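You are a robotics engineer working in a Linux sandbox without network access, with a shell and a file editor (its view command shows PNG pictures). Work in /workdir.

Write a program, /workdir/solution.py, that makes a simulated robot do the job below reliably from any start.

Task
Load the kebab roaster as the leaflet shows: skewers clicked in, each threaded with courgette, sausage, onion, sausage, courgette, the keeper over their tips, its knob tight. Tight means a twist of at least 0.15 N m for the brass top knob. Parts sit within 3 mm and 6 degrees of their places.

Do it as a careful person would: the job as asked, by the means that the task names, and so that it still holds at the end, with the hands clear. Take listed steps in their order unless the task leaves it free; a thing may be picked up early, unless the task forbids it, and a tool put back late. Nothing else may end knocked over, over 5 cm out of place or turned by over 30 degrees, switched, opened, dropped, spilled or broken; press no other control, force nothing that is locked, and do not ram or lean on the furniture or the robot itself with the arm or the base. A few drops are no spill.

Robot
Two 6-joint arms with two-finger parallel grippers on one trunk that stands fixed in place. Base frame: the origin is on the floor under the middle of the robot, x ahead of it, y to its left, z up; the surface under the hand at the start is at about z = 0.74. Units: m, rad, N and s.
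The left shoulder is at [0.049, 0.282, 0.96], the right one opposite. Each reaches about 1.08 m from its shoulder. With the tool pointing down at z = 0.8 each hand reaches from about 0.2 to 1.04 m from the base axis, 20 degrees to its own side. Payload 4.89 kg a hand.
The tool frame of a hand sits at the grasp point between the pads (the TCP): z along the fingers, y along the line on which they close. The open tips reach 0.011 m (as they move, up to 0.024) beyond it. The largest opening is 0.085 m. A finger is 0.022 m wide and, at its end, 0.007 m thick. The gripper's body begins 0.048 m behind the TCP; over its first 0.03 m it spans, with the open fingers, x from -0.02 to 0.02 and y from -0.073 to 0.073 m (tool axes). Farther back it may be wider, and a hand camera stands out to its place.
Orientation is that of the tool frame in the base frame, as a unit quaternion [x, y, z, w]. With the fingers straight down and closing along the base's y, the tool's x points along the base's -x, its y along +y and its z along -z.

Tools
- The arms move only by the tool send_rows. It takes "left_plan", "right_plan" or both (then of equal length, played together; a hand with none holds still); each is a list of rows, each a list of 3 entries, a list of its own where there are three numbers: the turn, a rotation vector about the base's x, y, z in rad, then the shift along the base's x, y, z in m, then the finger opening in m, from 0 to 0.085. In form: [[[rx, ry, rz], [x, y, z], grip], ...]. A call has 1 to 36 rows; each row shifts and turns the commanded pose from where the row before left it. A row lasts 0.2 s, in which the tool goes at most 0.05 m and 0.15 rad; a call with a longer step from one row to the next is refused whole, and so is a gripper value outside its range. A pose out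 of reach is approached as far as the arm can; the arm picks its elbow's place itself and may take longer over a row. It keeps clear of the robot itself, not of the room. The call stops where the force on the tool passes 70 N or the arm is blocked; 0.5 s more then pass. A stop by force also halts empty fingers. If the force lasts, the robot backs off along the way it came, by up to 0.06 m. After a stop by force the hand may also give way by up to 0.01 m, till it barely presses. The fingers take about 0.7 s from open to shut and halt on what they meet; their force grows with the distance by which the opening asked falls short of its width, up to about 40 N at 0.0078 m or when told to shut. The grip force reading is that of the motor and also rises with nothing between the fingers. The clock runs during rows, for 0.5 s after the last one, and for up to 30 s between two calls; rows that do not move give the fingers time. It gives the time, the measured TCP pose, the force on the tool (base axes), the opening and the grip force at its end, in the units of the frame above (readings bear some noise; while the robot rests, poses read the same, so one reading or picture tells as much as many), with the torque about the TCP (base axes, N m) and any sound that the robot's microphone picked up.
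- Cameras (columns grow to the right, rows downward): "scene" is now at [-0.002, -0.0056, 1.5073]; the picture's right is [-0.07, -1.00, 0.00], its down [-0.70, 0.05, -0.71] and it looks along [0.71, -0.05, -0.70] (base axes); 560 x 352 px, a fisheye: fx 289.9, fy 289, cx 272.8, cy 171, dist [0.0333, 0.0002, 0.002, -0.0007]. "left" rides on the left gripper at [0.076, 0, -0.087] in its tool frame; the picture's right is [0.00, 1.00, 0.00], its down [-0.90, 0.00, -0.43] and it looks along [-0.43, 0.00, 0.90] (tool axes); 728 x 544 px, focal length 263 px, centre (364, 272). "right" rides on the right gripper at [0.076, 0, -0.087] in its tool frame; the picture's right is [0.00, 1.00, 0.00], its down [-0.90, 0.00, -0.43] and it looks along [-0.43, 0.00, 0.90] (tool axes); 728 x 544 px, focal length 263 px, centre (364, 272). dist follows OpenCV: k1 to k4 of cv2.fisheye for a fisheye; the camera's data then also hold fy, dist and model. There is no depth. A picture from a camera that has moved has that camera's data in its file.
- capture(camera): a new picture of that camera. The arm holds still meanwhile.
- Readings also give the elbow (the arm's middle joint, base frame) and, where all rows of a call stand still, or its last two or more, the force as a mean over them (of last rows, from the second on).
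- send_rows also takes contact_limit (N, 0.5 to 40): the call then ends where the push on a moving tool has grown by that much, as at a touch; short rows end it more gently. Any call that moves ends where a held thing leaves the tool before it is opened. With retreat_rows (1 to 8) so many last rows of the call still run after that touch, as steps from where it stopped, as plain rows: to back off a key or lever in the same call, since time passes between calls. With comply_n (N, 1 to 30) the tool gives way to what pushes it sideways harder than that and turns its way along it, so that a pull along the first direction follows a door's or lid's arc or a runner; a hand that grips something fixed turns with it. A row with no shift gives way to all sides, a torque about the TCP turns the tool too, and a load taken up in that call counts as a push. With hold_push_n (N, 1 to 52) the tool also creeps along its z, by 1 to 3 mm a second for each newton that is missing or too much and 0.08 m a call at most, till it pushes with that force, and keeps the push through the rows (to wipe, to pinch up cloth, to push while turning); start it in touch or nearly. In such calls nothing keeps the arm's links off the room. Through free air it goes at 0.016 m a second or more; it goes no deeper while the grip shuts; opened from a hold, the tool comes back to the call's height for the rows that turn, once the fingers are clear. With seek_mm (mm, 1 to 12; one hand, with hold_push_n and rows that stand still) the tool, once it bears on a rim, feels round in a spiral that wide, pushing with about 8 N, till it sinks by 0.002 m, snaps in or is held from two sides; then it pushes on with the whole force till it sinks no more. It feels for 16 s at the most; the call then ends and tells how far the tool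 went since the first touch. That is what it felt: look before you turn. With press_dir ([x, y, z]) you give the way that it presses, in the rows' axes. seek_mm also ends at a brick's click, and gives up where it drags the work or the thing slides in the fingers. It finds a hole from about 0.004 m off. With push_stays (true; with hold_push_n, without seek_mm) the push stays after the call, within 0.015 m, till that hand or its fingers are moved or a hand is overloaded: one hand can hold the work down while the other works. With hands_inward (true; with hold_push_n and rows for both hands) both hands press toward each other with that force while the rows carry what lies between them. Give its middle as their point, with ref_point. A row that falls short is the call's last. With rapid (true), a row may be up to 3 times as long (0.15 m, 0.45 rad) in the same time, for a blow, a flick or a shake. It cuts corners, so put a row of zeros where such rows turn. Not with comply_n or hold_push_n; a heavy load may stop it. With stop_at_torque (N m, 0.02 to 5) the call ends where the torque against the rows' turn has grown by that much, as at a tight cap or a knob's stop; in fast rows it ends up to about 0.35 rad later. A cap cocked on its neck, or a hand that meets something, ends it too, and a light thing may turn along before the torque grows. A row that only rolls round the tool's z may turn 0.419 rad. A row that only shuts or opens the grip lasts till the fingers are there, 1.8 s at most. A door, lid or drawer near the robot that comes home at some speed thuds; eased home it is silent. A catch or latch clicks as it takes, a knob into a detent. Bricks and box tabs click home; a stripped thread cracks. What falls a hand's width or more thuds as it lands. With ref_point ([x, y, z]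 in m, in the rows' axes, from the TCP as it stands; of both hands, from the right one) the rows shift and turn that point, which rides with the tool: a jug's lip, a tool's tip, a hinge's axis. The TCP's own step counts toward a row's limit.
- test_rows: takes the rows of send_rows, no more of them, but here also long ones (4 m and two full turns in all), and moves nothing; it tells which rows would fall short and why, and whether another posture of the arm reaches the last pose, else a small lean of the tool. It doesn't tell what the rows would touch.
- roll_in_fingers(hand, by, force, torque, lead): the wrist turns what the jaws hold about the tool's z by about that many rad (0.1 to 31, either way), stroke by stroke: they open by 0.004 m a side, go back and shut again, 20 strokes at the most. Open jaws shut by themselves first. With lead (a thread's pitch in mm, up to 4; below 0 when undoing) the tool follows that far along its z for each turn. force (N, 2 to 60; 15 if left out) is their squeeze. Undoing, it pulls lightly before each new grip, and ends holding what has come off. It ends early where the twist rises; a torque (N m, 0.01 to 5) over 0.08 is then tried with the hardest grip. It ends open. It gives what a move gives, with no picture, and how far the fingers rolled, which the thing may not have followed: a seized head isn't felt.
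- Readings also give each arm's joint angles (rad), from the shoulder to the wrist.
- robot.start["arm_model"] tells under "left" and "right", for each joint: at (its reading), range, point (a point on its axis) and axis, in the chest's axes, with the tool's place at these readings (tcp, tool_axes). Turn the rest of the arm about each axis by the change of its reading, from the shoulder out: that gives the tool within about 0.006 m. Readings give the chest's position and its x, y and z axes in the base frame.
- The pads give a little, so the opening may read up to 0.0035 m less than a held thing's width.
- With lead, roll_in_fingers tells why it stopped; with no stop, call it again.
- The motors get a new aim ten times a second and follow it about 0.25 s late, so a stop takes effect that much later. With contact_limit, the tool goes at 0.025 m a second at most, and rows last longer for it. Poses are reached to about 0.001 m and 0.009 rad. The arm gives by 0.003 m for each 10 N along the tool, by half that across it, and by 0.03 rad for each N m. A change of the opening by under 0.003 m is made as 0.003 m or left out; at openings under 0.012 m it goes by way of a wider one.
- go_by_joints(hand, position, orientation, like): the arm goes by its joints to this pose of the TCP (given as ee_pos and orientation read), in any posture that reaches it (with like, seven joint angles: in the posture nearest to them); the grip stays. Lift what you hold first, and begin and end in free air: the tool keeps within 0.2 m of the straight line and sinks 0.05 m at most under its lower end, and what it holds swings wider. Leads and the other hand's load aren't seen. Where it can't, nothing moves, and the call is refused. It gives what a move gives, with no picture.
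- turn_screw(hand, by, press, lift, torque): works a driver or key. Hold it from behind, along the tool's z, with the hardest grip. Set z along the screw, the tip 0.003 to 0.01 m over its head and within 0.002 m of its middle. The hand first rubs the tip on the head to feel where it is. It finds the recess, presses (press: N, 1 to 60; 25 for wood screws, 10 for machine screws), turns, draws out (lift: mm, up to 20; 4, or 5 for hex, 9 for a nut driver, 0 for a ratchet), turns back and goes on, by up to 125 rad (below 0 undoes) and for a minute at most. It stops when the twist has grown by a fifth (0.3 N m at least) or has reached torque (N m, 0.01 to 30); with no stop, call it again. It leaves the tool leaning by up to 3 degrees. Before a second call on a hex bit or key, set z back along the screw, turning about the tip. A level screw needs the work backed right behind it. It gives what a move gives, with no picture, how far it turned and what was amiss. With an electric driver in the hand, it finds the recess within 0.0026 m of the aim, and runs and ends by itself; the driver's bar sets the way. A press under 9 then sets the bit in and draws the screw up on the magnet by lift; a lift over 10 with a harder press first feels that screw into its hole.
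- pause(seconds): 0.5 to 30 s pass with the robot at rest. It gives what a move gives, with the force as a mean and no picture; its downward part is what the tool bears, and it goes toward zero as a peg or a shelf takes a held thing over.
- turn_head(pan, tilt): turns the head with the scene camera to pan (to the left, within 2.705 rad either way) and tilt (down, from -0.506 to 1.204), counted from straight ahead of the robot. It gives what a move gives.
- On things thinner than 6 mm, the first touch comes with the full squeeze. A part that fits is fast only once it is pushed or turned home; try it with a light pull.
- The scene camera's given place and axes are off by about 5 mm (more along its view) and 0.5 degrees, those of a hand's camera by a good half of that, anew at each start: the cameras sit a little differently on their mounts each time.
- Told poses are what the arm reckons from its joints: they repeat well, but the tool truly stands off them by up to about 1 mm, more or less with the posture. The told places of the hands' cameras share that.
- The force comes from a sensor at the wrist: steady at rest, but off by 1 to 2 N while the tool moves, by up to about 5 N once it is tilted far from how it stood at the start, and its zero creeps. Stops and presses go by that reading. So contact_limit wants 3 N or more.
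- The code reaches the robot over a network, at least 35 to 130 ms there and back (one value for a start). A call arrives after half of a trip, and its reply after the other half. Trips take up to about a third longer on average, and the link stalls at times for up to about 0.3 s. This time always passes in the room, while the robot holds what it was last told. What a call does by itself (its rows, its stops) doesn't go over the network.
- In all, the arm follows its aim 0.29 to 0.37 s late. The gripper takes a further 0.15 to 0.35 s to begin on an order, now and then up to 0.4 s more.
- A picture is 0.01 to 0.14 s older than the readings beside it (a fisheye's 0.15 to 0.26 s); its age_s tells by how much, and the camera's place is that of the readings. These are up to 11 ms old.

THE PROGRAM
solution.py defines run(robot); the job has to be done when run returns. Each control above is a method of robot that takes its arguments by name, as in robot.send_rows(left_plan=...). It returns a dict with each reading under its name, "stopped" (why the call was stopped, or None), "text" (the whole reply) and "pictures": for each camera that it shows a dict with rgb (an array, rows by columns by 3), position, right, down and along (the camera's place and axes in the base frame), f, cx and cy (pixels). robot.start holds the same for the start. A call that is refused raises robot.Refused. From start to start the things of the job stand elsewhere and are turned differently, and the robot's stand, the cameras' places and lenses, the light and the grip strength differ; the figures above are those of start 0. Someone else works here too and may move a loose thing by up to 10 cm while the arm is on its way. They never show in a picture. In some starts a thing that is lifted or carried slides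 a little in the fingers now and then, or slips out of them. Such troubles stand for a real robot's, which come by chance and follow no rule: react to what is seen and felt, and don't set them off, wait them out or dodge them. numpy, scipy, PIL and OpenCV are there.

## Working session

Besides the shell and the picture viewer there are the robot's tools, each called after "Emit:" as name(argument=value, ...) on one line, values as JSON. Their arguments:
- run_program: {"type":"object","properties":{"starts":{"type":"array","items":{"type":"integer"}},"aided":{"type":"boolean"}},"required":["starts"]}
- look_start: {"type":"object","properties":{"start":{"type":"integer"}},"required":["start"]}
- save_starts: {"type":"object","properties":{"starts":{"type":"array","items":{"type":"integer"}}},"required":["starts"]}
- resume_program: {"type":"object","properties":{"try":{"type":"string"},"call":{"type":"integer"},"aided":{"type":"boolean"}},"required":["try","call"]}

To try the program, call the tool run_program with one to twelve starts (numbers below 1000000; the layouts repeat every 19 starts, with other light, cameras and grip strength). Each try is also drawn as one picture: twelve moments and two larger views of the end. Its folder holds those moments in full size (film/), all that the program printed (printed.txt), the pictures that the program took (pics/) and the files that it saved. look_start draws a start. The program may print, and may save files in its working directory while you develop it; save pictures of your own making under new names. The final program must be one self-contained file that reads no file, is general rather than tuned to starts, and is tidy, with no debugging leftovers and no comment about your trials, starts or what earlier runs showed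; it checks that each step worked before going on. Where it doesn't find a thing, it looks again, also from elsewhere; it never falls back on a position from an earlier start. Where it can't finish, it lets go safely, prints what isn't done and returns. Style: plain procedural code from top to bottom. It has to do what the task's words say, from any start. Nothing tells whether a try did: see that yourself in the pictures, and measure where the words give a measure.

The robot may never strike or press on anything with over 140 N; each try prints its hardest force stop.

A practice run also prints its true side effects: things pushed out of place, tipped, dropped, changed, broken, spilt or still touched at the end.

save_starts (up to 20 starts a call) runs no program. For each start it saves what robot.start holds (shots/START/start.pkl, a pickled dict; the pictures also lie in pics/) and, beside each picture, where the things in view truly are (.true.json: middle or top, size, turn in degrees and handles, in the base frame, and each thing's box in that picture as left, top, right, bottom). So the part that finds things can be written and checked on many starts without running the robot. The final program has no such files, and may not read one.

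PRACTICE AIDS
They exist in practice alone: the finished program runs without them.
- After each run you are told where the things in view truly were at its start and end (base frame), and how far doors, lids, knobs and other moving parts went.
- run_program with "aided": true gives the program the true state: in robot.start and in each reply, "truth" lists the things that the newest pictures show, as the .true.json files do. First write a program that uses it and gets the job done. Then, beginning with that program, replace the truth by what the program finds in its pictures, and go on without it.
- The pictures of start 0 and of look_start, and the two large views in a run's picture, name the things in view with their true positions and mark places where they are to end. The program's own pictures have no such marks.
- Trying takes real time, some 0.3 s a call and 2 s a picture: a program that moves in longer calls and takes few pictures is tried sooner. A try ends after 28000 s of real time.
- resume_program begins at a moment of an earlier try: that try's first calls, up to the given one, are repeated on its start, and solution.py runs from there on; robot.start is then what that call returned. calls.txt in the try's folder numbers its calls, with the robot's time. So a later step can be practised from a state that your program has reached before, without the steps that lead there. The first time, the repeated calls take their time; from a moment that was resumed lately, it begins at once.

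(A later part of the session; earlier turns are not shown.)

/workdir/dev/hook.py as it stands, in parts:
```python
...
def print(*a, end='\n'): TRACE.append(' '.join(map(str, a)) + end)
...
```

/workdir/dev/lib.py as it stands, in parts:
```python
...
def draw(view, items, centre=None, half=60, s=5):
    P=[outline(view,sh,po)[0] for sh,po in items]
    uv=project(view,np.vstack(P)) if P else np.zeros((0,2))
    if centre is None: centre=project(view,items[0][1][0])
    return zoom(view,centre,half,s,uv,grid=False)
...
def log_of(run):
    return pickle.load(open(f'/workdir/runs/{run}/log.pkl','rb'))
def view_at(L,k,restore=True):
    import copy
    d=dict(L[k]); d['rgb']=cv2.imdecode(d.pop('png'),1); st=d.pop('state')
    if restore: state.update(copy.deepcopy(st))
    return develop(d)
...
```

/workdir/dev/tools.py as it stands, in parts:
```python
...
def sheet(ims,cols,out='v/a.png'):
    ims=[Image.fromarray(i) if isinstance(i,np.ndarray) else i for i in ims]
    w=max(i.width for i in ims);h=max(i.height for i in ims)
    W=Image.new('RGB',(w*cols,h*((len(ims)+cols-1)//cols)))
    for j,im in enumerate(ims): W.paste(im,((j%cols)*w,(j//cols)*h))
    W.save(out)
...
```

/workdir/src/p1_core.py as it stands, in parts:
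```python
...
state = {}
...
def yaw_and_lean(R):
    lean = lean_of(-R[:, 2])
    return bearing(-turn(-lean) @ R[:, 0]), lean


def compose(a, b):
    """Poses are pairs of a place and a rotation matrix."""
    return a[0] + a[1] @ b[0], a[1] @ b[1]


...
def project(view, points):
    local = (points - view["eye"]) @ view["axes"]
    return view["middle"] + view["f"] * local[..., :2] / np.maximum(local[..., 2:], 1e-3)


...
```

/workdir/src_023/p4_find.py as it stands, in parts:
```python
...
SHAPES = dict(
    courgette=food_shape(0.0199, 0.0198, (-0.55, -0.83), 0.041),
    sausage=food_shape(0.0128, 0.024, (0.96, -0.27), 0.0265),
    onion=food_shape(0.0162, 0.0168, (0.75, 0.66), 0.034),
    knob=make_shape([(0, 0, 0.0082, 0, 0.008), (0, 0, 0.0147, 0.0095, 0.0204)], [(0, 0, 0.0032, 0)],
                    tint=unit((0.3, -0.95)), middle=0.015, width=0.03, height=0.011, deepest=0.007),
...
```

Emit:
run_program(starts=[100,101,102,103,104,105,106,107,108,109,110,111])

```text
start 100: the program ran to its end; ended at 1248 s after 556 calls; force stops 0; side effects: none; picture: runs/028_start100/film.png
truly, at the start (base frame, m): courgette round middle [0.579, 0.473, 0.757], turned -112.0 degrees; courgette round middle [0.529, 0.247, 0.762], turned 63.0 degrees; courgette round middle [0.624, 0.373, 0.762], turned -90.0 degrees; sausage chunk middle [0.5, -0.106, 0.754], turned -91.0 degrees; sausage chunk middle [0.62, -0.334, 0.764], turned 77.0 degrees; sausage chunk middle [0.537, -0.235, 0.764], turned -134.0 degrees; red onion round middle [0.692, -0.114, 0.76], turned 169.0 degrees; red onion round middle [0.606, -0.196, 0.76], turned 150.0 degrees; red onion round middle [0.674, 0.29, 0.76], turned 87.0 degrees; sausage chunk middle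 [0.792, -0.331, 0.764], turned 138.0 degrees; sausage chunk middle [0.736, -0.279, 0.764], turned 166.0 degrees; sausage chunk middle [0.787, -0.162, 0.764], turned -115.0 degrees; courgette round middle [0.644, 0.197, 0.762], turned -112.0 degrees; courgette round middle [0.821, 0.27, 0.762], turned -43.0 degrees; courgette round middle [0.843, 0.195, 0.762], turned 88.0 degrees; three-armed keeper middle [0.822, 0.388, 0.759], turned 43.0 degrees
truly, at the end (base frame, m): courgette round middle [0.755, -0.012, 0.874], turned 145.0 degrees; courgette round middle [0.683, 0.03, 0.874], turned 114.0 degrees; courgette round middle [0.755, 0.072, 0.789], turned -61.0 degrees; sausage chunk middle [0.683, 0.03, 0.852], turned 134.0 degrees; sausage chunk middle [0.754, 0.071, 0.811], turned 101.0 degrees; sausage chunk middle [0.754, -0.012, 0.811], turned -32.0 degrees; red onion round middle [0.683, 0.03, 0.831], turned -175.0 degrees; red onion round middle [0.755, -0.012, 0.831], turned 121.0 degrees; red onion round middle [0.754, 0.07, 0.831], turned -27.0 degrees; sausage chunk middle [0.754, -0.011, 0.852], turned -117.0 degrees; sausage chunk middle [0.683, 0.029, 0.811], turned 163.0 degrees; sausage chunk middle [0.755, 0.071, 0.852], turned -130.0 degrees; courgette round middle [0.755, 0.071, 0.874], turned -82.0 degrees; courgette round middle [0.754, -0.011, 0.789], turned 86.0 degrees; courgette round middle [0.683, 0.03, 0.789], turned 88.0 degrees; three-armed keeper middle [0.736, 0.019, 0.901], turned 30.0 degrees
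Trying again: the skewer can't be made out in the hand.


Trying again: the skewer can't be made out in the hand.

Trying again: the hand was stopped on its way.
Trying again: the onion is not where it was.

The roaster is loaded and its knob is tight.
[556  1248s v132] END cpu 240

start 101: the program ran to its end; ended at 1425 s after 608 calls; force stops 0; side effects: none; picture: runs/028_start101/film.png
truly, at the start (base frame, m): courgette round middle [0.681, 0.34, 0.762], turned -73.0 degrees; courgette round middle [0.606, 0.177, 0.762], turned -22.0 degrees; courgette round middle [0.668, 0.25, 0.762], turned -145.0 degrees; sausage chunk middle [0.641, -0.48, 0.753], turned 174.0 degrees; sausage chunk middle [0.785, -0.32, 0.764], turned 155.0 degrees; sausage chunk middle [0.443, -0.204, 0.753], turned -95.0 degrees; red onion round middle [0.523, -0.133, 0.76], turned 3.0 degrees; red onion round middle [0.502, -0.048, 0.76], turned -74.0 degrees; red onion round middle [0.5, 0.062, 0.76], turned 11.0 degrees; sausage chunk middle [0.529, -0.222, 0.764], turned -98.0 degrees; sausage chunk middle [0.611, -0.361, 0.764], turned -12.0 degrees; sausage chunk middle [0.691, -0.28, 0.764], turned 172.0 degrees; courgette round middle [0.527, 0.303, 0.762], turned -2.0 degrees; courgette round middle [0.594, 0.328, 0.762], turned 71.0 degrees; courgette round middle [0.536, 0.425, 0.757], turned -91.0 degrees; three-armed keeper middle [0.76, 0.223, 0.759], turned 95.0 degrees
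truly, at the end (base frame, m): courgette round middle [0.705, 0.021, 0.874], turned -44.0 degrees; courgette round middle [0.633, -0.02, 0.789], turned -18.0 degrees; courgette round middle [0.705, -0.062, 0.874], turned -175.0 degrees; sausage chunk middle [0.633, -0.02, 0.852], turned 165.0 degrees; sausage chunk middle [0.706, -0.062, 0.852], turned 125.0 degrees; sausage chunk middle [0.705, 0.021, 0.852], turned -59.0 degrees; red onion round middle [0.704, -0.061, 0.831], turned 109.0 degrees; red onion round middle [0.632, -0.02, 0.831], turned -74.0 degrees; red onion round middle [0.705, 0.022, 0.831], turned 43.0 degrees; sausage chunk middle [0.704, -0.062, 0.811], turned -133.0 degrees; sausage chunk middle [0.704, 0.021, 0.811], turned 12.0 degrees; sausage chunk middle [0.633, -0.021, 0.811], turned 169.0 degrees; courgette round middle [0.705, 0.021, 0.789], turned 27.0 degrees; courgette round middle [0.705, -0.061, 0.789], turned -177.0 degrees; courgette round middle [0.632, -0.021, 0.874], turned -16.0 degrees; three-armed keeper middle [0.687, -0.01, 0.901], turned 149.0 degrees





Trying again: the hand was stopped on its way.

The roaster is loaded and its knob is tight.
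[608  1424s v145] END cpu 339

start 102: the program ran to its end; ended at 1182 s after 486 calls; force stops 0; side effects: none; picture: runs/028_start102/film.png
truly, at the start (base frame, m): courgette round middle [0.792, 0.433, 0.762], turned 39.0 degrees; courgette round middle [0.583, 0.413, 0.762], turned -4.0 degrees; courgette round middle [0.646, 0.262, 0.762], turned -82.0 degrees; sausage chunk middle [0.71, -0.269, 0.764], turned -15.0 degrees; sausage chunk middle [0.785, -0.128, 0.764], turned -108.0 degrees; sausage chunk middle [0.627, -0.396, 0.764], turned 138.0 degrees; red onion round middle [0.643, -0.143, 0.76], turned 133.0 degrees; red onion round middle [0.814, -0.185, 0.76], turned 28.0 degrees; red onion round middle [0.624, 0.069, 0.76], turned -144.0 degrees; sausage chunk middle [0.56, -0.077, 0.757], turned -70.0 degrees; sausage chunk middle [0.761, -0.225, 0.764], turned 100.0 degrees; sausage chunk middle [0.67, -0.212, 0.764], turned -38.0 degrees; courgette round middle [0.674, 0.43, 0.762], turned -73.0 degrees; courgette round middle [0.619, 0.34, 0.762], turned 131.0 degrees; courgette round middle [0.712, 0.183, 0.762], turned 97.0 degrees; three-armed keeper middle [0.846, 0.305, 0.759], turned -11.0 degrees
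truly, at the end (base frame, m): courgette round middle [0.733, 0.029, 0.874], turned 39.0 degrees; courgette round middle [0.804, 0.071, 0.789], turned -90.0 degrees; courgette round middle [0.732, 0.03, 0.789], turned -79.0 degrees; sausage chunk middle [0.733, 0.03, 0.811], turned -16.0 degrees; sausage chunk middle [0.732, 0.03, 0.852], turned -108.0 degrees; sausage chunk middle [0.805, -0.012, 0.811], turned 101.0 degrees; red onion round middle [0.805, -0.011, 0.831], turned -120.0 degrees; red onion round middle [0.733, 0.03, 0.831], turned 39.0 degrees; red onion round middle [0.804, 0.07, 0.831], turned 112.0 degrees; sausage chunk middle [0.804, 0.072, 0.852], turned -35.0 degrees; sausage chunk middle [0.804, -0.011, 0.852], turned 70.0 degrees; sausage chunk middle [0.804, 0.071, 0.811], turned -126.0 degrees; courgette round middle [0.805, 0.071, 0.874], turned -44.0 degrees; courgette round middle [0.803, -0.012, 0.789], turned -111.0 degrees; courgette round middle [0.804, -0.011, 0.874], turned 69.0 degrees; three-armed keeper middle [0.787, 0.019, 0.901], turned 30.0 degrees



Trying again: the onion is not between the fingers.
The roaster is loaded and its knob is tight.
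[486  1182s v109] END cpu 190

start 103: the program ran to its end; ended at 1286 s after 546 calls; force stops 0; side effects: none; picture: runs/028_start103/film.png
truly, at the start (base frame, m): courgette round middle [0.603, 0.458, 0.762], turned -8.0 degrees; courgette round middle [0.667, 0.253, 0.762], turned 173.0 degrees; courgette round middle [0.554, 0.05, 0.762], turned 112.0 degrees; sausage chunk middle [0.776, -0.305, 0.764], turned -50.0 degrees; sausage chunk middle [0.765, -0.157, 0.764], turned -142.0 degrees; sausage chunk middle [0.594, -0.084, 0.764], turned -55.0 degrees; red onion round middle [0.84, -0.165, 0.76], turned -153.0 degrees; red onion round middle [0.738, -0.087, 0.76], turned 80.0 degrees; red onion round middle [0.577, 0.205, 0.76], turned -48.0 degrees; sausage chunk middle [0.664, -0.116, 0.764], turned -29.0 degrees; sausage chunk middle [0.876, 0.023, 0.754], turned 90.0 degrees; sausage chunk middle [0.552, -0.379, 0.753], turned 1.0 degrees; courgette round middle [0.708, 0.496, 0.762], turned 37.0 degrees; courgette round middle [0.587, 0.309, 0.762], turned 160.0 degrees; courgette round middle [0.837, 0.214, 0.762], turned 54.0 degrees; three-armed keeper middle [0.694, 0.389, 0.759], turned 175.0 degrees
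truly, at the end (base frame, m): courgette round middle [0.756, 0.122, 0.874], turned 21.0 degrees; courgette round middle [0.755, 0.038, 0.789], turned 140.0 degrees; courgette round middle [0.755, 0.038, 0.874], turned 96.0 degrees; sausage chunk middle [0.682, 0.081, 0.811], turned -40.0 degrees; sausage chunk middle [0.755, 0.039, 0.852], turned -36.0 degrees; sausage chunk middle [0.755, 0.039, 0.811], turned -80.0 degrees; red onion round middle [0.684, 0.08, 0.831], turned -154.0 degrees; red onion round middle [0.755, 0.038, 0.831], turned 67.0 degrees; red onion round middle [0.756, 0.122, 0.831], turned -14.0 degrees; sausage chunk middle [0.755, 0.121, 0.811], turned 1.0 degrees; sausage chunk middle [0.683, 0.08, 0.852], turned 90.0 degrees; sausage chunk middle [0.756, 0.122, 0.852], turned -14.0 degrees; courgette round middle [0.684, 0.081, 0.789], turned 11.0 degrees; courgette round middle [0.756, 0.121, 0.789], turned -163.0 degrees; courgette round middle [0.684, 0.081, 0.874], turned 53.0 degrees; three-armed keeper middle [0.737, 0.09, 0.901], turned 150.0 degrees






The roaster is loaded and its knob is tight.
[546  1286s v129] END cpu 286

start 104: the program ran to its end; ended at 1025 s after 472 calls; force stops 0; side effects: none; picture: runs/028_start104/film.png
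truly, at the start (base frame, m): courgette round middle [0.538, 0.249, 0.762], turned -137.0 degrees; courgette round middle [0.787, 0.238, 0.762], turned -167.0 degrees; courgette round middle [0.602, 0.071, 0.762], turned -69.0 degrees; sausage chunk middle [0.697, -0.496, 0.764], turned -178.0 degrees; sausage chunk middle [0.711, -0.444, 0.764], turned 23.0 degrees; sausage chunk middle [0.546, -0.248, 0.764], turned -21.0 degrees; red onion round middle [0.575, -0.119, 0.76], turned 69.0 degrees; red onion round middle [0.564, -0.05, 0.76], turned 165.0 degrees; red onion round middle [0.694, -0.291, 0.76], turned -34.0 degrees; sausage chunk middle [0.749, -0.397, 0.764], turned 88.0 degrees; sausage chunk middle [0.557, -0.374, 0.764], turned -45.0 degrees; sausage chunk middle [0.836, -0.356, 0.764], turned -32.0 degrees; courgette round middle [0.513, 0.365, 0.757], turned 21.0 degrees; courgette round middle [0.737, 0.336, 0.762], turned -166.0 degrees; courgette round middle [0.672, 0.056, 0.762], turned -176.0 degrees; three-armed keeper middle [0.672, 0.192, 0.759], turned -11.0 degrees
truly, at the end (base frame, m): courgette round middle [0.755, -0.029, 0.789], turned 125.0 degrees; courgette round middle [0.683, -0.071, 0.874], turned -167.0 degrees; courgette round middle [0.754, -0.111, 0.789], turned -105.0 degrees; sausage chunk middle [0.683, -0.07, 0.811], turned 130.0 degrees; sausage chunk middle [0.754, -0.112, 0.852], turned -19.0 degrees; sausage chunk middle [0.754, -0.028, 0.811], turned -115.0 degrees; red onion round middle [0.754, -0.111, 0.831], turned 82.0 degrees; red onion round middle [0.755, -0.029, 0.831], turned -166.0 degrees; red onion round middle [0.683, -0.07, 0.831], turned -36.0 degrees; sausage chunk middle [0.755,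 -0.029, 0.852], turned -17.0 degrees; sausage chunk middle [0.754, -0.112, 0.811], turned -73.0 degrees; sausage chunk middle [0.683, -0.07, 0.852], turned -32.0 degrees; courgette round middle [0.683, -0.07, 0.789], turned 15.0 degrees; courgette round middle [0.755, -0.029, 0.874], turned -136.0 degrees; courgette round middle [0.755, -0.112, 0.874], turned 170.0 degrees; three-armed keeper middle [0.737, -0.081, 0.901], turned 29.0 degrees



Trying again: the courgette is not where it was.
The roaster is loaded and its knob is tight.
[472  1025s v108] END cpu 150

start 105: the program ran to its end; ended at 1302 s after 538 calls; force stops 0; side effects: none; picture: runs/028_start105/film.png
truly, at the start (base frame, m): courgette round middle [0.702, 0.425, 0.757], turned 48.0 degrees; courgette round middle [0.549, 0.308, 0.762], turned 170.0 degrees; courgette round middle [0.52, 0.427, 0.756], turned -146.0 degrees; sausage chunk middle [0.498, -0.286, 0.753], turned -88.0 degrees; sausage chunk middle [0.557, -0.471, 0.753], turned 0.0 degrees; sausage chunk middle [0.73, -0.176, 0.764], turned 114.0 degrees; red onion round middle [0.571, -0.373, 0.76], turned -49.0 degrees; red onion round middle [0.832, -0.166, 0.76], turned 97.0 degrees; red onion round middle [0.624, 0.269, 0.76], turned 81.0 degrees; sausage chunk middle [0.741, -0.379, 0.764], turned 127.0 degrees; sausage chunk middle [0.691, -0.251, 0.764], turned 74.0 degrees; sausage chunk middle [0.623, -0.182, 0.764], turned 26.0 degrees; courgette round middle [0.549, 0.237, 0.762], turned 31.0 degrees; courgette round middle [0.579, -0.011, 0.762], turned -29.0 degrees; courgette round middle [0.628, 0.161, 0.762], turned -165.0 degrees; three-armed keeper middle [0.733, 0.29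, 0.759], turned -144.0 degrees
truly, at the end (base frame, m): courgette round middle [0.683, -0.02, 0.874], turned -25.0 degrees; courgette round middle [0.755, -0.061, 0.789], turned -151.0 degrees; courgette round middle [0.754, 0.022, 0.789], turned -50.0 degrees; sausage chunk middle [0.754, 0.022, 0.852], turned -135.0 degrees; sausage chunk middle [0.683, -0.02, 0.852], turned -44.0 degrees; sausage chunk middle [0.754, -0.061, 0.852], turned 80.0 degrees; red onion round middle [0.755, -0.061, 0.831], turned -75.0 degrees; red onion round middle [0.683, -0.019, 0.831], turned 100.0 degrees; red onion round middle [0.755, 0.022, 0.831], turned -26.0 degrees; sausage chunk middle [0.683, -0.019, 0.811], turned 131.0 degrees; sausage chunk middle [0.754, 0.023, 0.811], turned 107.0 degrees; sausage chunk middle [0.755, -0.061, 0.811], turned -6.0 degrees; courgette round middle [0.683, -0.021, 0.789], turned 33.0 degrees; courgette round middle [0.755, -0.061, 0.874], turned -74.0 degrees; courgette round middle [0.755, 0.022, 0.874], turned -134.0 degrees; three-armed keeper middle [0.719, -0.02, 0.901], turned -90.0 degrees



Trying again: the sausage is not where it was.


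The roaster is loaded and its knob is tight.
[538  1302s v131] END cpu 288

start 106: the program ran to its end; ended at 1164 s after 546 calls; force stops 0; side effects: none; picture: runs/028_start106/film.png
truly, at the start (base frame, m): courgette round middle [0.759, 0.246, 0.757], turned -154.0 degrees; courgette round middle [0.428, 0.167, 0.762], turned 134.0 degrees; courgette round middle [0.538, 0.06, 0.762], turned -124.0 degrees; sausage chunk middle [0.719, -0.321, 0.764], turned 20.0 degrees; sausage chunk middle [0.505, -0.355, 0.764], turned -13.0 degrees; sausage chunk middle [0.446, -0.125, 0.764], turned -133.0 degrees; red onion round middle [0.653, -0.349, 0.76], turned 108.0 degrees; red onion round middle [0.414, -0.351, 0.756], turned -178.0 degrees; red onion round middle [0.445, 0.022, 0.76], turned 176.0 degrees; sausage chunk middle [0.595, -0.461, 0.764], turned 82.0 degrees; sausage chunk middle [0.466, -0.402, 0.764], turned -165.0 degrees; sausage chunk middle [0.531, -0.252, 0.764], turned 43.0 degrees; courgette round middle [0.526, 0.281, 0.762], turned -67.0 degrees; courgette round middle [0.457, 0.369, 0.759], turned 66.0 degrees; courgette round middle [0.491, -0.052, 0.762], turned -137.0 degrees; three-armed keeper middle [0.658, 0.22, 0.759], turned -90.0 degrees
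truly, at the end (base frame, m): courgette round middle [0.582, -0.07, 0.874], turned -159.0 degrees; courgette round middle [0.655, -0.029, 0.789], turned 168.0 degrees; courgette round middle [0.653, -0.112, 0.874], turned -153.0 degrees; sausage chunk middle [0.583, -0.07, 0.852], turned 20.0 degrees; sausage chunk middle [0.653, -0.029, 0.811], turned 13.0 degrees; sausage chunk middle [0.583, -0.07, 0.811], turned -139.0 degrees; red onion round middle [0.654, -0.029, 0.831], turned 0.0 degrees; red onion round middle [0.583, -0.07, 0.831], turned -180.0 degrees; red onion round middle [0.654, -0.111, 0.831], turned -80.0 degrees; sausage chunk middle [0.655, -0.029, 0.852], turned 112.0 degrees; sausage chunk middle [0.655, -0.113, 0.811], turned -74.0 degrees; sausage chunk middle [0.654, -0.111, 0.852], turned 147.0 degrees; courgette round middle [0.654, -0.111, 0.789], turned 36.0 degrees; courgette round middle [0.655, -0.028, 0.874], turned 9.0 degrees; courgette round middle [0.583, -0.071, 0.789], turned -131.0 degrees; three-armed keeper middle [0.619, -0.07, 0.901], turned -90.0 degrees



Trying again: the onion would not go in.

The roaster is loaded and its knob is tight.
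[546  1164s v133] END cpu 153

start 107: the program ran to its end; ended at 1100 s after 489 calls; force stops 0; side effects: none; picture: runs/028_start107/film.png
truly, at the start (base frame, m): courgette round middle [0.544, 0.314, 0.762], turned -14.0 degrees; courgette round middle [0.575, 0.102, 0.762], turned 177.0 degrees; courgette round middle [0.535, 0.239, 0.762], turned 20.0 degrees; sausage chunk middle [0.734, -0.124, 0.764], turned -1.0 degrees; sausage chunk middle [0.689, -0.134, 0.764], turned 16.0 degrees; sausage chunk middle [0.752, -0.244, 0.764], turned 32.0 degrees; red onion round middle [0.512, -0.004, 0.755], turned 68.0 degrees; red onion round middle [0.596, -0.004, 0.76], turned -139.0 degrees; red onion round middle [0.623, 0.322, 0.76], turned -155.0 degrees; sausage chunk middle [0.649, -0.332, 0.764], turned -104.0 degrees; sausage chunk middle [0.665, -0.051, 0.764], turned -75.0 degrees; sausage chunk middle [0.566, -0.136, 0.764], turned -25.0 degrees; courgette round middle [0.858, 0.338, 0.757], turned -111.0 degrees; courgette round middle [0.752, 0.474, 0.762], turned 119.0 degrees; courgette round middle [0.669, 0.225, 0.762], turned 78.0 degrees; three-armed keeper middle [0.749, 0.371, 0.759], turned 104.0 degrees
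truly, at the end (base frame, m): courgette round middle [0.755, 0.122, 0.789], turned -28.0 degrees; courgette round middle [0.754, 0.121, 0.874], turned -155.0 degrees; courgette round middle [0.754, 0.04, 0.789], turned 118.0 degrees; sausage chunk middle [0.754, 0.121, 0.852], turned -120.0 degrees; sausage chunk middle [0.682, 0.081, 0.852], turned 75.0 degrees; sausage chunk middle [0.754, 0.039, 0.852], turned 136.0 degrees; red onion round middle [0.683, 0.08, 0.831], turned 68.0 degrees; red onion round middle [0.755, 0.039, 0.831], turned -165.0 degrees; red onion round middle [0.755, 0.122, 0.831], turned -127.0 degrees; sausage chunk middle [0.683, 0.08, 0.811], turned -106.0 degrees; sausage chunk middle [0.755, 0.122, 0.811], turned -43.0 degrees; sausage chunk middle [0.755, 0.038, 0.811], turned -52.0 degrees; courgette round middle [0.683, 0.08, 0.874], turned -105.0 degrees; courgette round middle [0.683, 0.08, 0.789], turned 119.0 degrees; courgette round middle [0.754, 0.039, 0.874], turned 48.0 degrees; three-armed keeper middle [0.737, 0.091, 0.901], turned 150.0 degrees



The roaster is loaded and its knob is tight.
[489  1100s v109] END cpu 160

start 108: the program ran to its end; ended at 1147 s after 493 calls; force stops 0; side effects: none; picture: runs/028_start108/film.png
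truly, at the start (base frame, m): courgette round middle [0.587, 0.265, 0.762], turned 109.0 degrees; courgette round middle [0.894, 0.218, 0.762], turned -62.0 degrees; courgette round middle [0.576, 0.057, 0.762], turned -13.0 degrees; sausage chunk middle [0.808, -0.476, 0.764], turned -29.0 degrees; sausage chunk middle [0.655, -0.3, 0.764], turned -73.0 degrees; sausage chunk middle [0.775, -0.573, 0.753], turned 180.0 degrees; red onion round middle [0.631, -0.372, 0.76], turned -19.0 degrees; red onion round middle [0.638, -0.242, 0.76], turned 21.0 degrees; red onion round middle [0.675, 0.163, 0.76], turned 120.0 degrees; sausage chunk middle [0.635, -0.565, 0.752], turned -60.0 degrees; sausage chunk middle [0.803, -0.415, 0.764], turned 159.0 degrees; sausage chunk middle [0.651, -0.124, 0.764], turned 151.0 degrees; courgette round middle [0.886, 0.073, 0.762], turned -112.0 degrees; courgette round middle [0.711, 0.084, 0.762], turned 43.0 degrees; courgette round middle [0.726, 0.014, 0.762], turned -4.0 degrees; three-armed keeper middle [0.808, 0.17, 0.759], turned -90.0 degrees
truly, at the end (base frame, m): courgette round middle [0.804, -0.161, 0.874], turned 108.0 degrees; courgette round middle [0.804, -0.079, 0.874], turned -152.0 degrees; courgette round middle [0.805, -0.161, 0.789], turned 86.0 degrees; sausage chunk middle [0.804, -0.079, 0.852], turned -134.0 degrees; sausage chunk middle [0.804, -0.162, 0.811], turned -56.0 degrees; sausage chunk middle [0.733, -0.12, 0.852], turned 120.0 degrees; red onion round middle [0.804, -0.16, 0.831], turned 90.0 degrees; red onion round middle [0.804, -0.078, 0.831], turned 46.0 degrees; red onion round middle [0.733, -0.12, 0.831], turned 120.0 degrees; sausage chunk middle [0.733, -0.121, 0.811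], turned -149.0 degrees; sausage chunk middle [0.805, -0.161, 0.852], turned -51.0 degrees; sausage chunk middle [0.804, -0.079, 0.811], turned 47.0 degrees; courgette round middle [0.733, -0.12, 0.874], turned -112.0 degrees; courgette round middle [0.804, -0.079, 0.789], turned 116.0 degrees; courgette round middle [0.732, -0.12, 0.789], turned 16.0 degrees; three-armed keeper middle [0.768, -0.119, 0.901], turned -90.0 degrees



Trying again: the courgette is not where it was.

The roaster is loaded and its knob is tight.
[493  1147s v115] END cpu 237

start 109: the program ran to its end; ended at 1291 s after 569 calls; force stops 0; side effects: none; picture: runs/028_start109/film.png
truly, at the start (base frame, m): courgette round middle [0.578, 0.359, 0.762], turned 139.0 degrees; courgette round middle [0.565, 0.294, 0.758], turned 87.0 degrees; courgette round middle [0.726, 0.438, 0.762], turned 158.0 degrees; sausage chunk middle [0.623, -0.124, 0.764], turned 50.0 degrees; sausage chunk middle [0.548, -0.197, 0.753], turned 86.0 degrees; sausage chunk middle [0.842, -0.245, 0.764], turned 95.0 degrees; red onion round middle [0.776, -0.277, 0.76], turned 7.0 degrees; red onion round middle [0.632, -0.02, 0.76], turned 81.0 degrees; red onion round middle [0.766, -0.044, 0.76], turned -178.0 degrees; sausage chunk middle [0.808, -0.112, 0.764], turned -85.0 degrees; sausage chunk middle [0.577, -0.266, 0.764], turned -137.0 degrees; sausage chunk middle [0.71, -0.214, 0.764], turned 56.0 degrees; courgette round middle [0.789, 0.303, 0.762], turned -103.0 degrees; courgette round middle [0.566, 0.479, 0.759], turned -122.0 degrees; courgette round middle [0.698, 0.288, 0.762], turned 85.0 degrees; three-armed keeper middle [0.835, 0.417, 0.759], turned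 47.0 degrees
truly, at the end (base frame, m): courgette round middle [0.805, 0.122, 0.789], turned 125.0 degrees; courgette round middle [0.805, 0.039, 0.874], turned 56.0 degrees; courgette round middle [0.733, 0.08, 0.789], turned 171.0 degrees; sausage chunk middle [0.804, 0.121, 0.811], turned -64.0 degrees; sausage chunk middle [0.734, 0.08, 0.852], turned 75.0 degrees; sausage chunk middle [0.805, 0.039, 0.852], turned -161.0 degrees; red onion round middle [0.733, 0.079, 0.831], turned 10.0 degrees; red onion round middle [0.804, 0.121, 0.831], turned -26.0 degrees; red onion round middle [0.804, 0.039, 0.831], turned -151.0 degrees; sausage chunk middle [0.805, 0.121, 0.852], turned -144.0 degrees; sausage chunk middle [0.804, 0.038, 0.811], turned -160.0 degrees; sausage chunk middle [0.731, 0.081, 0.811], turned 56.0 degrees; courgette round middle [0.733, 0.08, 0.874], turned -118.0 degrees; courgette round middle [0.805, 0.121, 0.874], turned -97.0 degrees; courgette round middle [0.805, 0.039, 0.789], turned -151.0 degrees; three-armed keeper middle [0.787, 0.069, 0.901], turned 30.0 degrees






The roaster is loaded and its knob is tight.
[569  1291s v134] END cpu 305

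start 110: the program ran to its end; ended at 1113 s after 494 calls; force stops 0; side effects: none; picture: runs/028_start110/film.png
truly, at the start (base frame, m): courgette round middle [0.603, 0.307, 0.762], turned 151.0 degrees; courgette round middle [0.526, 0.209, 0.762], turned -79.0 degrees; courgette round middle [0.465, 0.119, 0.758], turned 104.0 degrees; sausage chunk middle [0.542, -0.21, 0.764], turned -37.0 degrees; sausage chunk middle [0.459, -0.209, 0.757], turned -88.0 degrees; sausage chunk middle [0.811, -0.318, 0.757], turned -168.0 degrees; red onion round middle [0.794, -0.194, 0.76], turned -106.0 degrees; red onion round middle [0.652, 0.17, 0.76], turned -46.0 degrees; red onion round middle [0.535, -0.001, 0.76], turned 51.0 degrees; sausage chunk middle [0.647, -0.206, 0.764], turned -71.0 degrees; sausage chunk middle [0.67, -0.408, 0.764], turned -28.0 degrees; sausage chunk middle [0.477, -0.516, 0.757], turned -19.0 degrees; courgette round middle [0.697, 0.353, 0.762], turned 48.0 degrees; courgette round middle [0.601, 0.098, 0.762], turned -118.0 degrees; courgette round middle [0.756, 0.152, 0.762], turned -86.0 degrees; three-armed keeper middle [0.747, 0.259, 0.759], turned -179.0 degrees
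truly, at the end (base frame, m): courgette round middle [0.705, -0.112, 0.874], turned 170.0 degrees; courgette round middle [0.704, -0.028, 0.789], turned 180.0 degrees; courgette round middle [0.632, -0.07, 0.789], turned 102.0 degrees; sausage chunk middle [0.704, -0.111, 0.811], turned -70.0 degrees; sausage chunk middle [0.705, -0.112, 0.852], turned -115.0 degrees; sausage chunk middle [0.632, -0.07, 0.852], turned -161.0 degrees; red onion round middle [0.633, -0.071, 0.831], turned -104.0 degrees; red onion round middle [0.704, -0.029, 0.831], turned -76.0 degrees; red onion round middle [0.704, -0.111, 0.831], turned 18.0 degrees; sausage chunk middle [0.633, -0.071, 0.811], turned -115.0 degrees; sausage chunk middle [0.705, -0.028, 0.811], turned -132.0 degrees; sausage chunk middle [0.704, -0.029, 0.852], turned -81.0 degrees; courgette round middle [0.704, -0.029, 0.874], turned 76.0 degrees; courgette round middle [0.705, -0.112, 0.789], turned -147.0 degrees; courgette round middle [0.633, -0.07, 0.874], turned -102.0 degrees; three-armed keeper middle [0.687, -0.06, 0.901], turned 150.0 degrees



Trying again: the courgette is not where it was.
The roaster is loaded and its knob is tight.
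[494  1113s v121] END cpu 181

start 111: the program ran to its end; ended at 1149 s after 522 calls; force stops 0; side effects: none; picture: runs/028_start111/film.png
truly, at the start (base frame, m): courgette round middle [0.471, 0.435, 0.762], turned -69.0 degrees; courgette round middle [0.541, 0.31, 0.762], turned 86.0 degrees; courgette round middle [0.44, 0.238, 0.762], turned -162.0 degrees; sausage chunk middle [0.543, -0.098, 0.764], turned -29.0 degrees; sausage chunk middle [0.721, -0.178, 0.764], turned 39.0 degrees; sausage chunk middle [0.607, -0.362, 0.764], turned 16.0 degrees; red onion round middle [0.632, -0.241, 0.76], turned -61.0 degrees; red onion round middle [0.472, 0.013, 0.76], turned -56.0 degrees; red onion round middle [0.528, 0.233, 0.76], turned 84.0 degrees; sausage chunk middle [0.555, -0.254, 0.764], turned -179.0 degrees; sausage chunk middle [0.771, -0.26, 0.753], turned 94.0 degrees; sausage chunk middle [0.441, -0.179, 0.764], turned -75.0 degrees; courgette round middle [0.636, 0.429, 0.762], turned -138.0 degrees; courgette round middle [0.74, 0.264, 0.762], turned 94.0 degrees; courgette round middle [0.455, 0.334, 0.762], turned 141.0 degrees; three-armed keeper middle [0.451, 0.127, 0.759], turned -122.0 degrees
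truly, at the end (base frame, m): courgette round middle [0.582, 0.029, 0.789], turned -111.0 degrees; courgette round middle [0.654, 0.072, 0.874], turned 115.0 degrees; courgette round middle [0.654, -0.012, 0.789], turned 160.0 degrees; sausage chunk middle [0.654, -0.011, 0.852], turned -62.0 degrees; sausage chunk middle [0.653, 0.072, 0.852], turned -66.0 degrees; sausage chunk middle [0.581, 0.03, 0.811], turned 13.0 degrees; red onion round middle [0.654, -0.012, 0.831], turned 43.0 degrees; red onion round middle [0.582, 0.03, 0.831], turned -26.0 degrees; red onion round middle [0.654, 0.071, 0.831], turned 82.0 degrees; sausage chunk middle [0.654, 0.071, 0.811], turned 75.0 degrees; sausage chunk middle [0.581, 0.03, 0.852], turned 30.0 degrees; sausage chunk middle [0.655, -0.012, 0.811], turned -114.0 degrees; courgette round middle [0.654, -0.012, 0.874], turned -168.0 degrees; courgette round middle [0.582, 0.03, 0.874], turned 80.0 degrees; courgette round middle [0.653, 0.072, 0.789], turned 169.0 degrees; three-armed keeper middle [0.618, 0.03, 0.901], turned -90.0 degrees



Trying again: the sausage is not where it was.

The roaster is loaded and its knob is tight.
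[522  1149s v121] END cpu 207
```

```bash
cd /workdir && python3 dev/tr.py 028_start100 | cut -c1-190 | head -60; echo; python3 dev/tr.py 028_start106 | cut -c1-190 | head -60
```

```text
Trying again: the skewer can't be made out in the hand.
[ 49 100s v18] RECOVER
[ 49 100s v18] feel
 [ 53] send_rows {'contact_limit': 3} row 8: CONTACT [] z 0.8894 F [0.2, 0.1, 1.2]
[ 54 117s v19] load edge 0.44 slid [-0.3 -0.1 41.8] turned [ 0. -0.1 -0. ]
[ 57 129s v20] load edge 0.31 slid [-0.1 0.1 -0. ] turned [ 0. 0. -0.] | roaster 0.90 [-0.4 0.2]
Trying again: the skewer can't be made out in the hand.
[107 210s v31] RECOVER
[107 210s v31] feel
 [111] send_rows {'contact_limit': 3} row 9: CONTACT [] z 0.8873 F [-0.4, 0.2, 1.5]
[112 227s v32] load edge 0.34 slid [-0.1 -0. 39. ] turned [ 0.1 -0. -0.1]
[115 235s v33] load edge 0.33 slid [-0.1 0. -0. ] turned [ 0.1 -0. -0. ] | roaster 0.75 [-0.2 -0.5]
[142 281s v39] inspected courgette [0.5797 0.4732 0.7574] tilt 22
 [171] send_rows {} row 12: the held thing left the tool ['heard: thud'] z 0.9601 F [-0.2, 0.3, 0.2] SLIP courgette [0.6929, 0.0592] from roaster 0.047 of 17
Trying again: the hand was stopped on its way.
[171 340s v45] RECOVER
[178 352s v48] found [('courgette', [0.669, 0.089, 0.78], 2)] missing {}
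[222 452s v59] inspected sausage [ 0.4998 -0.1055 0.7529] tilt 89
 [235] send_rows {'contact_limit': 4} row 8: CONTACT [] z 0.9279 F [0.0, 0.0, 0.6]
[308 611s v77] refit onion [0.675 0.291 0.76 ] False edge -0.02 moved [0. 0. 0.]
Trying again: the onion is not where it was.
[308 611s v77] RECOVER
[315 624s v80] refit onion [0.675 0.291 0.76 ] False edge 0.03 moved [0. 0. 0.]
[315 624s v80] lost onion [0.6747 0.2915 0.7603]
[315 624s v80] found [('onion', [0.67, 0.377, 0.76], 0)] missing {}
[394 798s v98] set down
 [398] send_rows {'contact_limit': 4} row 8: CONTACT [] z 0.7835 F [-2.4, 1.7, -0.2]
[407 821s v102] inspected sausage [ 0.5613 -0.0034 0.7636] tilt 0
 [459] send_rows {'contact_limit': 4} row 8: CONTACT [] z 0.9275 F [-0.1, 0.6, -0.2]
 [506] send_rows {'contact_limit': 5} row 4: CONTACT [] z 0.9337 F [-0.3, 0.5, -0.1]
[526 1029s v128] inspected knob [ 0.7333 -0.202 0.7666] tilt 0
 [545] send_rows {'contact_limit': 3} row 3: CONTACT [] z 0.9442 F [0.0, 0.0, 0.7]
 [548] roll_in_fingers {'rolled': 17.977} None [] z 0.9419 F [-0.6, -0.1, 1.2]
 [549] roll_in_fingers {'rolled': 15.708} None [] z 0.9392 F [-0.9, -0.1, 1.0]
 [550] roll_in_fingers {'rolled': 4.643} the twist at the wrist rose to the torque asked for [] z 0.9380 F [-0.6, -0.1, 1.1]
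 [551] roll_in_fingers {'rolled': 0.0} the twist at the wrist rose to the torque asked for [] z 0.9380 F [-0.7, -0.1, 0.7]
The roaster is loaded and its knob is tight.
[556 1248s v132] END cpu 240

 [ 54] send_rows {'contact_limit': 5} row 1: CONTACT [] z 0.8608 F [0.1, 0.2, 0.7]
 [ 77] send_rows {'contact_limit': 5} row 2: CONTACT [] z 0.8619 F [-0.5, -0.7, 2.1]
 [ 98] send_rows {'contact_limit': 5} row 1: CONTACT [] z 0.8611 F [0.3, -0.1, 1.7]
[111 211s v33] inspected courgette [0.7596 0.246 0.7569] tilt 20
[117 224s v36] inspected courgette [0.4574 0.3685 0.7587] tilt 26
[123 236s v39] inspected courgette [0.5382 0.0596 0.7611] tilt 0
 [174] send_rows {'contact_limit': 4} row 8: CONTACT [] z 0.9266 F [0.2, -0.4, 0.4]
[244 479s v67] inspected onion [ 0.4143 -0.3518 0.7549] tilt 27
 [293] send_rows {'contact_limit': 4} row 7: CONTACT [] z 0.9258 F [0.7, -0.2, 2.2]
 [300] send_rows {'contact_limit': 4} row 7: CONTACT [] z 0.9266 F [-0.2, -0.7, 3.5]
 [304] send_rows {'contact_limit': 4} row 7: CONTACT [] z 0.9278 F [-0.8, -0.6, 1.9]
 [308] send_rows {'contact_limit': 4} row 9: CONTACT [] z 0.9260 F [1.2, -0.9, 2.3]
 [312] send_rows {'contact_limit': 4} row 8: CONTACT [] z 0.9262 F [0.7, -1.2, 2.1]
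 [317] send_rows {'contact_limit': 4} row 8: CONTACT [] z 0.9266 F [-0.1, -0.2, 2.6]
 [321] send_rows {'contact_limit': 4} row 7: CONTACT [] z 0.9290 F [-0.3, -0.5, 2.0]
 [329] send_rows {'contact_limit': 4} row 8: CONTACT [] z 0.9258 F [0.8, -0.4, 2.1]
Trying again: the onion would not go in.
[330 611s v86] RECOVER
[330 611s v86] set down
 [333] send_rows {'contact_limit': 4} row 8: CONTACT [] z 0.7787 F [-0.2, -1.0, 2.4]
[342 632s v90] inspected onion [0.4611 0.0034 0.76 ] tilt 0
 [420] send_rows {'contact_limit': 5} row 11: CONTACT [] z 0.8656 F [0.2, -0.2, 1.3]
 [478] send_rows {'contact_limit': 4} row 8: CONTACT [] z 0.9261 F [0.5, -0.2, 1.5]
[515 944s v129] inspected knob [ 0.4442 -0.4819 0.7669] tilt 0
 [532] send_rows {'contact_limit': 3} row 3: CONTACT [] z 0.9453 F [0.4, -0.2, 0.1]
 [538] roll_in_fingers {'rolled': 17.977} None [] z 0.9420 F [0.4, -0.3, 0.1]
 [539] roll_in_fingers {'rolled': 15.708} None [] z 0.9396 F [0.7, -0.1, 0.5]
 [540] roll_in_fingers {'rolled': 4.014} the twist at the wrist rose to the torque asked for [] z 0.9390 F [0.3, -0.1, 0.4]
 [541] roll_in_fingers {'rolled': 0.017} the twist at the wrist rose to the torque asked for [] z 0.9391 F [0.5, 0.2, 0.4]
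The roaster is loaded and its knob is tight.
[546 1164s v133] END cpu 153
```

```bash
cd /workdir && python3 dev/tr.py 028_start106 280 345 | cut -c1-170; python3 dev/tr.py 028_start106 46 60 | cut -c1-170;  python3 dev/tr.py 028_start100 178 192 | cut -c1-170; python3 dev/tr.py 028_start101 | grep -v roll_in | cut -c1-170 | head -40
```

```text
[280 543s v75] in place onion True 0.71
[280 543s v75] CARRY onion 1 cpu 100
[280 543s v75] pick left (0.4084 -0.3524 0.7719 yaw -13 lean 19) tilt 27 play 0.02
[288 562s v77] held open 0.0332 grip 19.0 F [ 0.8 -0.1 -0.5]
[291 567s v78] load edge 0.59 slid [-0.2 -0.2 -0.1] turned [-0.2 1.7 0.1] | roaster 0.72 [-0.3 0.3]
 [293] send_rows {'contact_limit': 4} row 7: CONTACT [] z 0.9258 F [0.7, -0.2, 2.2]
[295 572s v79] load edge 0.58 slid [-0.1 -0.1 -0.1] turned [ 0.3 -0. -0.2] | roaster 0.72 [-0.2 0.1]
 [300] send_rows {'contact_limit': 4} row 7: CONTACT [] z 0.9266 F [-0.2, -0.7, 3.5]
[302 579s v80] load edge 0.58 slid [ 0. -0.1 0.1] turned [-0. -0. 0.] | roaster 0.74 [0. 0.1]
 [304] send_rows {'contact_limit': 4} row 7: CONTACT [] z 0.9278 F [-0.8, -0.6, 1.9]
[306 583s v81] load edge 0.56 slid [-0. 0. -0.] turned [-0. -0.1 0. ] | roaster 0.71 [0.1 0. ]
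 [308] send_rows {'contact_limit': 4} row 9: CONTACT [] z 0.9260 F [1.2, -0.9, 2.3]
[310 589s v82] load edge 0.60 slid [0. 0.1 0.1] turned [-0.1 0.2 0. ] | roaster 0.74 [-0. -0.3]
 [312] send_rows {'contact_limit': 4} row 8: CONTACT [] z 0.9262 F [0.7, -1.2, 2.1]
[314 594s v83] load edge 0.58 slid [-0. -0. -0.] turned [ 0. -0.2 -0. ] | roaster 0.71 [0.1 0.2]
 [317] send_rows {'contact_limit': 4} row 8: CONTACT [] z 0.9266 F [-0.1, -0.2, 2.6]
[319 599s v84] load edge 0.58 slid [-0. 0. -0.] turned [ 0.3 0.1 -0.2] | roaster 0.73 [ 0.1 -0.1]
 [321] send_rows {'contact_limit': 4} row 7: CONTACT [] z 0.9290 F [-0.3, -0.5, 2.0]
[323 603s v85] load edge 0.58 slid [0. 0. 0.] turned [-0.3 -0.1 0.2] | roaster 0.73 [-0.3 0.2]
[327 606s v86] load edge 0.60 slid [0. 0. 0.1] turned [-0. 0.4 0. ] | roaster 0.75 [ 0.3 -0.1]
 [329] send_rows {'contact_limit': 4} row 8: CONTACT [] z 0.9258 F [0.8, -0.4, 2.1]
Trying again: the onion would not go in.
[330 611s v86] RECOVER
[330 611s v86] set down
[332 614s v87] load edge 0.68 slid [-0.5 -0.1 -0.3] turned [-0.4 -3.1 0.2]
 [333] send_rows {'contact_limit': 4} row 8: CONTACT [] z 0.7787 F [-0.2, -1.0, 2.4]
[342 632s v90] inspected onion [0.4611 0.0034 0.76 ] tilt 0
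[ 46 100s v17] held open 0.0048 grip 31.6 F [ 0. 0.1 -0.2]
[ 48 102s v18] load edge 0.47 slid [ 0. -0.1 0. ] turned [ 0. 0. -0.]
[ 50 108s v19] load edge 0.51 slid [-0. -0. -0.] turned [-0. -0. 0.] | roaster 0.88 [-0.9 -0.1]
 [ 54] send_rows {'contact_limit': 5} row 1: CONTACT [] z 0.8608 F [0.1, 0.2, 0.7]
[ 54 114s v19] lowered (0.6540 -0.1121 0.8614 yaw -29 lean 0) foot 0.0136 F [0.1 0.2 0.7]
 [ 55] send_rows {'hold_push_n': 50, 'press_dir': [0, 0, -1]} None ['heard: snap'] z 0.8546 F [-8.9, -4.0, 50.5]
[ 60 122s v20] in place skewer True 0.61
[ 60 122s v20] CARRY skewer 2 cpu 25
[ 60 122s v20] pick left (0.6193 0.0800 0.8524 yaw 0 lean 0) tilt 0 play 0.02
[178 352s v48] found [('courgette', [0.669, 0.089, 0.78], 2)] missing {}
[178 352s v48] CARRY courgette 2 cpu 49
[178 352s v48] pick left (0.8217 0.2706 0.7774 yaw -30 lean 0) tilt 0 play 0.02
[184 375s v50] held open 0.0393 grip 11.8 F [ 0.3 -0.1 0.7]
[187 382s v51] load edge 0.63 slid [0.2 0.1 0. ] turned [-0. 0.5 0. ] | roaster 0.68 [ 0.6 -0.1]
[192 390s v51] lowered (0.7554 -0.0115 0.8600 yaw 105 lean 0) foot 0.0824 F [-0.3 -0.1 0.2]
[ 43 99s v16] refit skewer [0.67 0.13 0.852] True edge 0.33 moved [ 0.1 -0.6 0. ]
 [107] send_rows {'contact_limit': 5} row 1: CONTACT [] z 0.8588 F [0.3, 0.3, 1.1]
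[120 233s v33] inspected courgette [0.5364 0.4249 0.7571] tilt 20
[186 369s v48] inspected sausage [ 0.6416 -0.48 0.7524] tilt 90
[192 382s v51] inspected sausage [ 0.4428 -0.2033 0.7529] tilt 88
 [246] send_rows {'contact_limit': 4} row 9: CONTACT [] z 0.9277 F [-0.8, -0.1, 1.1]
 [307] send_rows {'contact_limit': 4} row 9: CONTACT [] z 0.9271 F [-1.2, 0.0, -0.1]
 [311] send_rows {'contact_limit': 4} row 8: CONTACT [] z 0.9270 F [-0.9, -0.2, 0.6]
 [315] send_rows {'contact_limit': 4} row 8: CONTACT [] z 0.9287 F [-1.3, 0.1, 0.9]
 [339] send_rows {'contact_limit': 5} row 11: CONTACT [] z 0.8673 F [-0.9, 0.2, 1.0]
[350 693s v85] set down
[363 718s v89] inspected sausage [ 0.5089 -0.0057 0.7634] tilt 0
[392 805s v95] set down
[405 830s v99] inspected sausage [ 0.5131 -0.0048 0.7641] tilt 90
[415 876s v101] set down
 [417] send_rows {} row 5: the held thing left the tool [] z 0.8314 F [0.0, -0.5, -0.6] SLIP sausage [0.506, 0.0047] from roaster 0.177 of 23
Trying again: the hand was stopped on its way.
[417 880s v101] RECOVER
[425 895s v104] found [('sausage', [0.484, -0.036, 0.765], 88)] missing {}
[431 916s v107] inspected sausage [ 0.4837 -0.0359 0.7647] tilt 88
[440 963s v109] set down
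[453 987s v113] inspected sausage [ 0.5075 -0.0038 0.7636] tilt 0
 [487] send_rows {'contact_limit': 5} row 6: CONTACT [] z 0.8886 F [-0.2, 0.0, 1.5]
 [521] send_rows {'contact_limit': 4} row 7: CONTACT [] z 0.9280 F [-0.7, -0.8, 0.2]
 [547] send_rows {'contact_limit': 4} row 10: CONTACT [] z 0.9454 F [-2.1, -2.0, -1.4]
[549 1153s v135] load edge 0.58 slid [-1.4 -0. 2.1] turned [-0.1 0. -0.1] | roaster 0.71 [0.2 0. ]
 [552] send_rows {'contact_limit': 4} row 10: CONTACT [] z 0.9458 F [-0.1, -0.5, -1.1]
 [559] send_rows {'contact_limit': 4} row 9: CONTACT [] z 0.9466 F [-1.1, -0.1, 1.3]
[578 1201s v141] inspected knob [ 0.6517 -0.1598 0.7663] tilt 0
 [596] send_rows {'contact_limit': 3} row 4: CONTACT [] z 0.9444 F [-1.4, -0.1, -1.0]
The roaster is loaded and its knob is tight.
[608 1424s v145] END cpu 339
```

```bash
cd /workdir && cat > dev/t.py <<'EOF'
import sys; sys.path.insert(0,'dev')
from lib import *
L,S=log_of('028_start106'); ims=[]
for k in (77,79,80,83,86,87):
    view_at(L,k+1 if k<86 else k); v=view_at(L,k,False)
    if k==77: t=[t for t in state['things'] if t is state['load']][0]; pose=compose(v['tool'],state['hold'])
    pose=compose(v['tool'],state['hold'])
    sk=[(SHAPES['skewer'],t['pose']) for t in state['things'] if t['kind']=='skewer']
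    print(k,v['tool'][0],np.degrees(yaw_and_lean(v['tool'][1])[1]).round(1),np.degrees(yaw_and_lean(v['tool'][1])[0]).round(),state['hold'][0],state['hold'][1][:,2])
    ims.append(draw(v,[(SHAPES['onion'],pose)]+sk,project(v,pose[0]),70,3))
sheet(ims,3)
EOF
python3 dev/t.py
```

```text
77 [ 0.4089 -0.3524  0.7711] [  1.7 -19.    0. ] -13.0 [-0.0009 -0.      0.0255] [ 0.1215  0.     -0.9926]
79 [ 0.5846 -0.07    0.9379] [-0.2  5.1  0. ] 1.0 [-0.0008 -0.0003  0.0251] [ 0.0922  0.0023 -0.996 ]
80 [ 0.5845 -0.0708  0.9367] [-0.2  5.2  0. ] 1.0 [-0.0008 -0.0003  0.0252] [ 0.0923  0.0021 -0.9959]
83 [ 0.5848 -0.0685  0.9383] [-0.2  5.1  0. ] 1.0 [-0.0008 -0.0003  0.0252] [ 0.0933  0.0012 -0.9958]
86 [ 0.5813 -0.0707  0.9377] [-0.2  5.1  0. ] 0.0 [-0.0008 -0.0002  0.0252] [ 0.0928  0.0012 -0.9959]
87 [0.4598 0.0044 0.8091] [-0.3  0.6  0. ] -15.0 [-0.0007 -0.0002  0.0253] [ 0.0856  0.0004 -0.9966]
```

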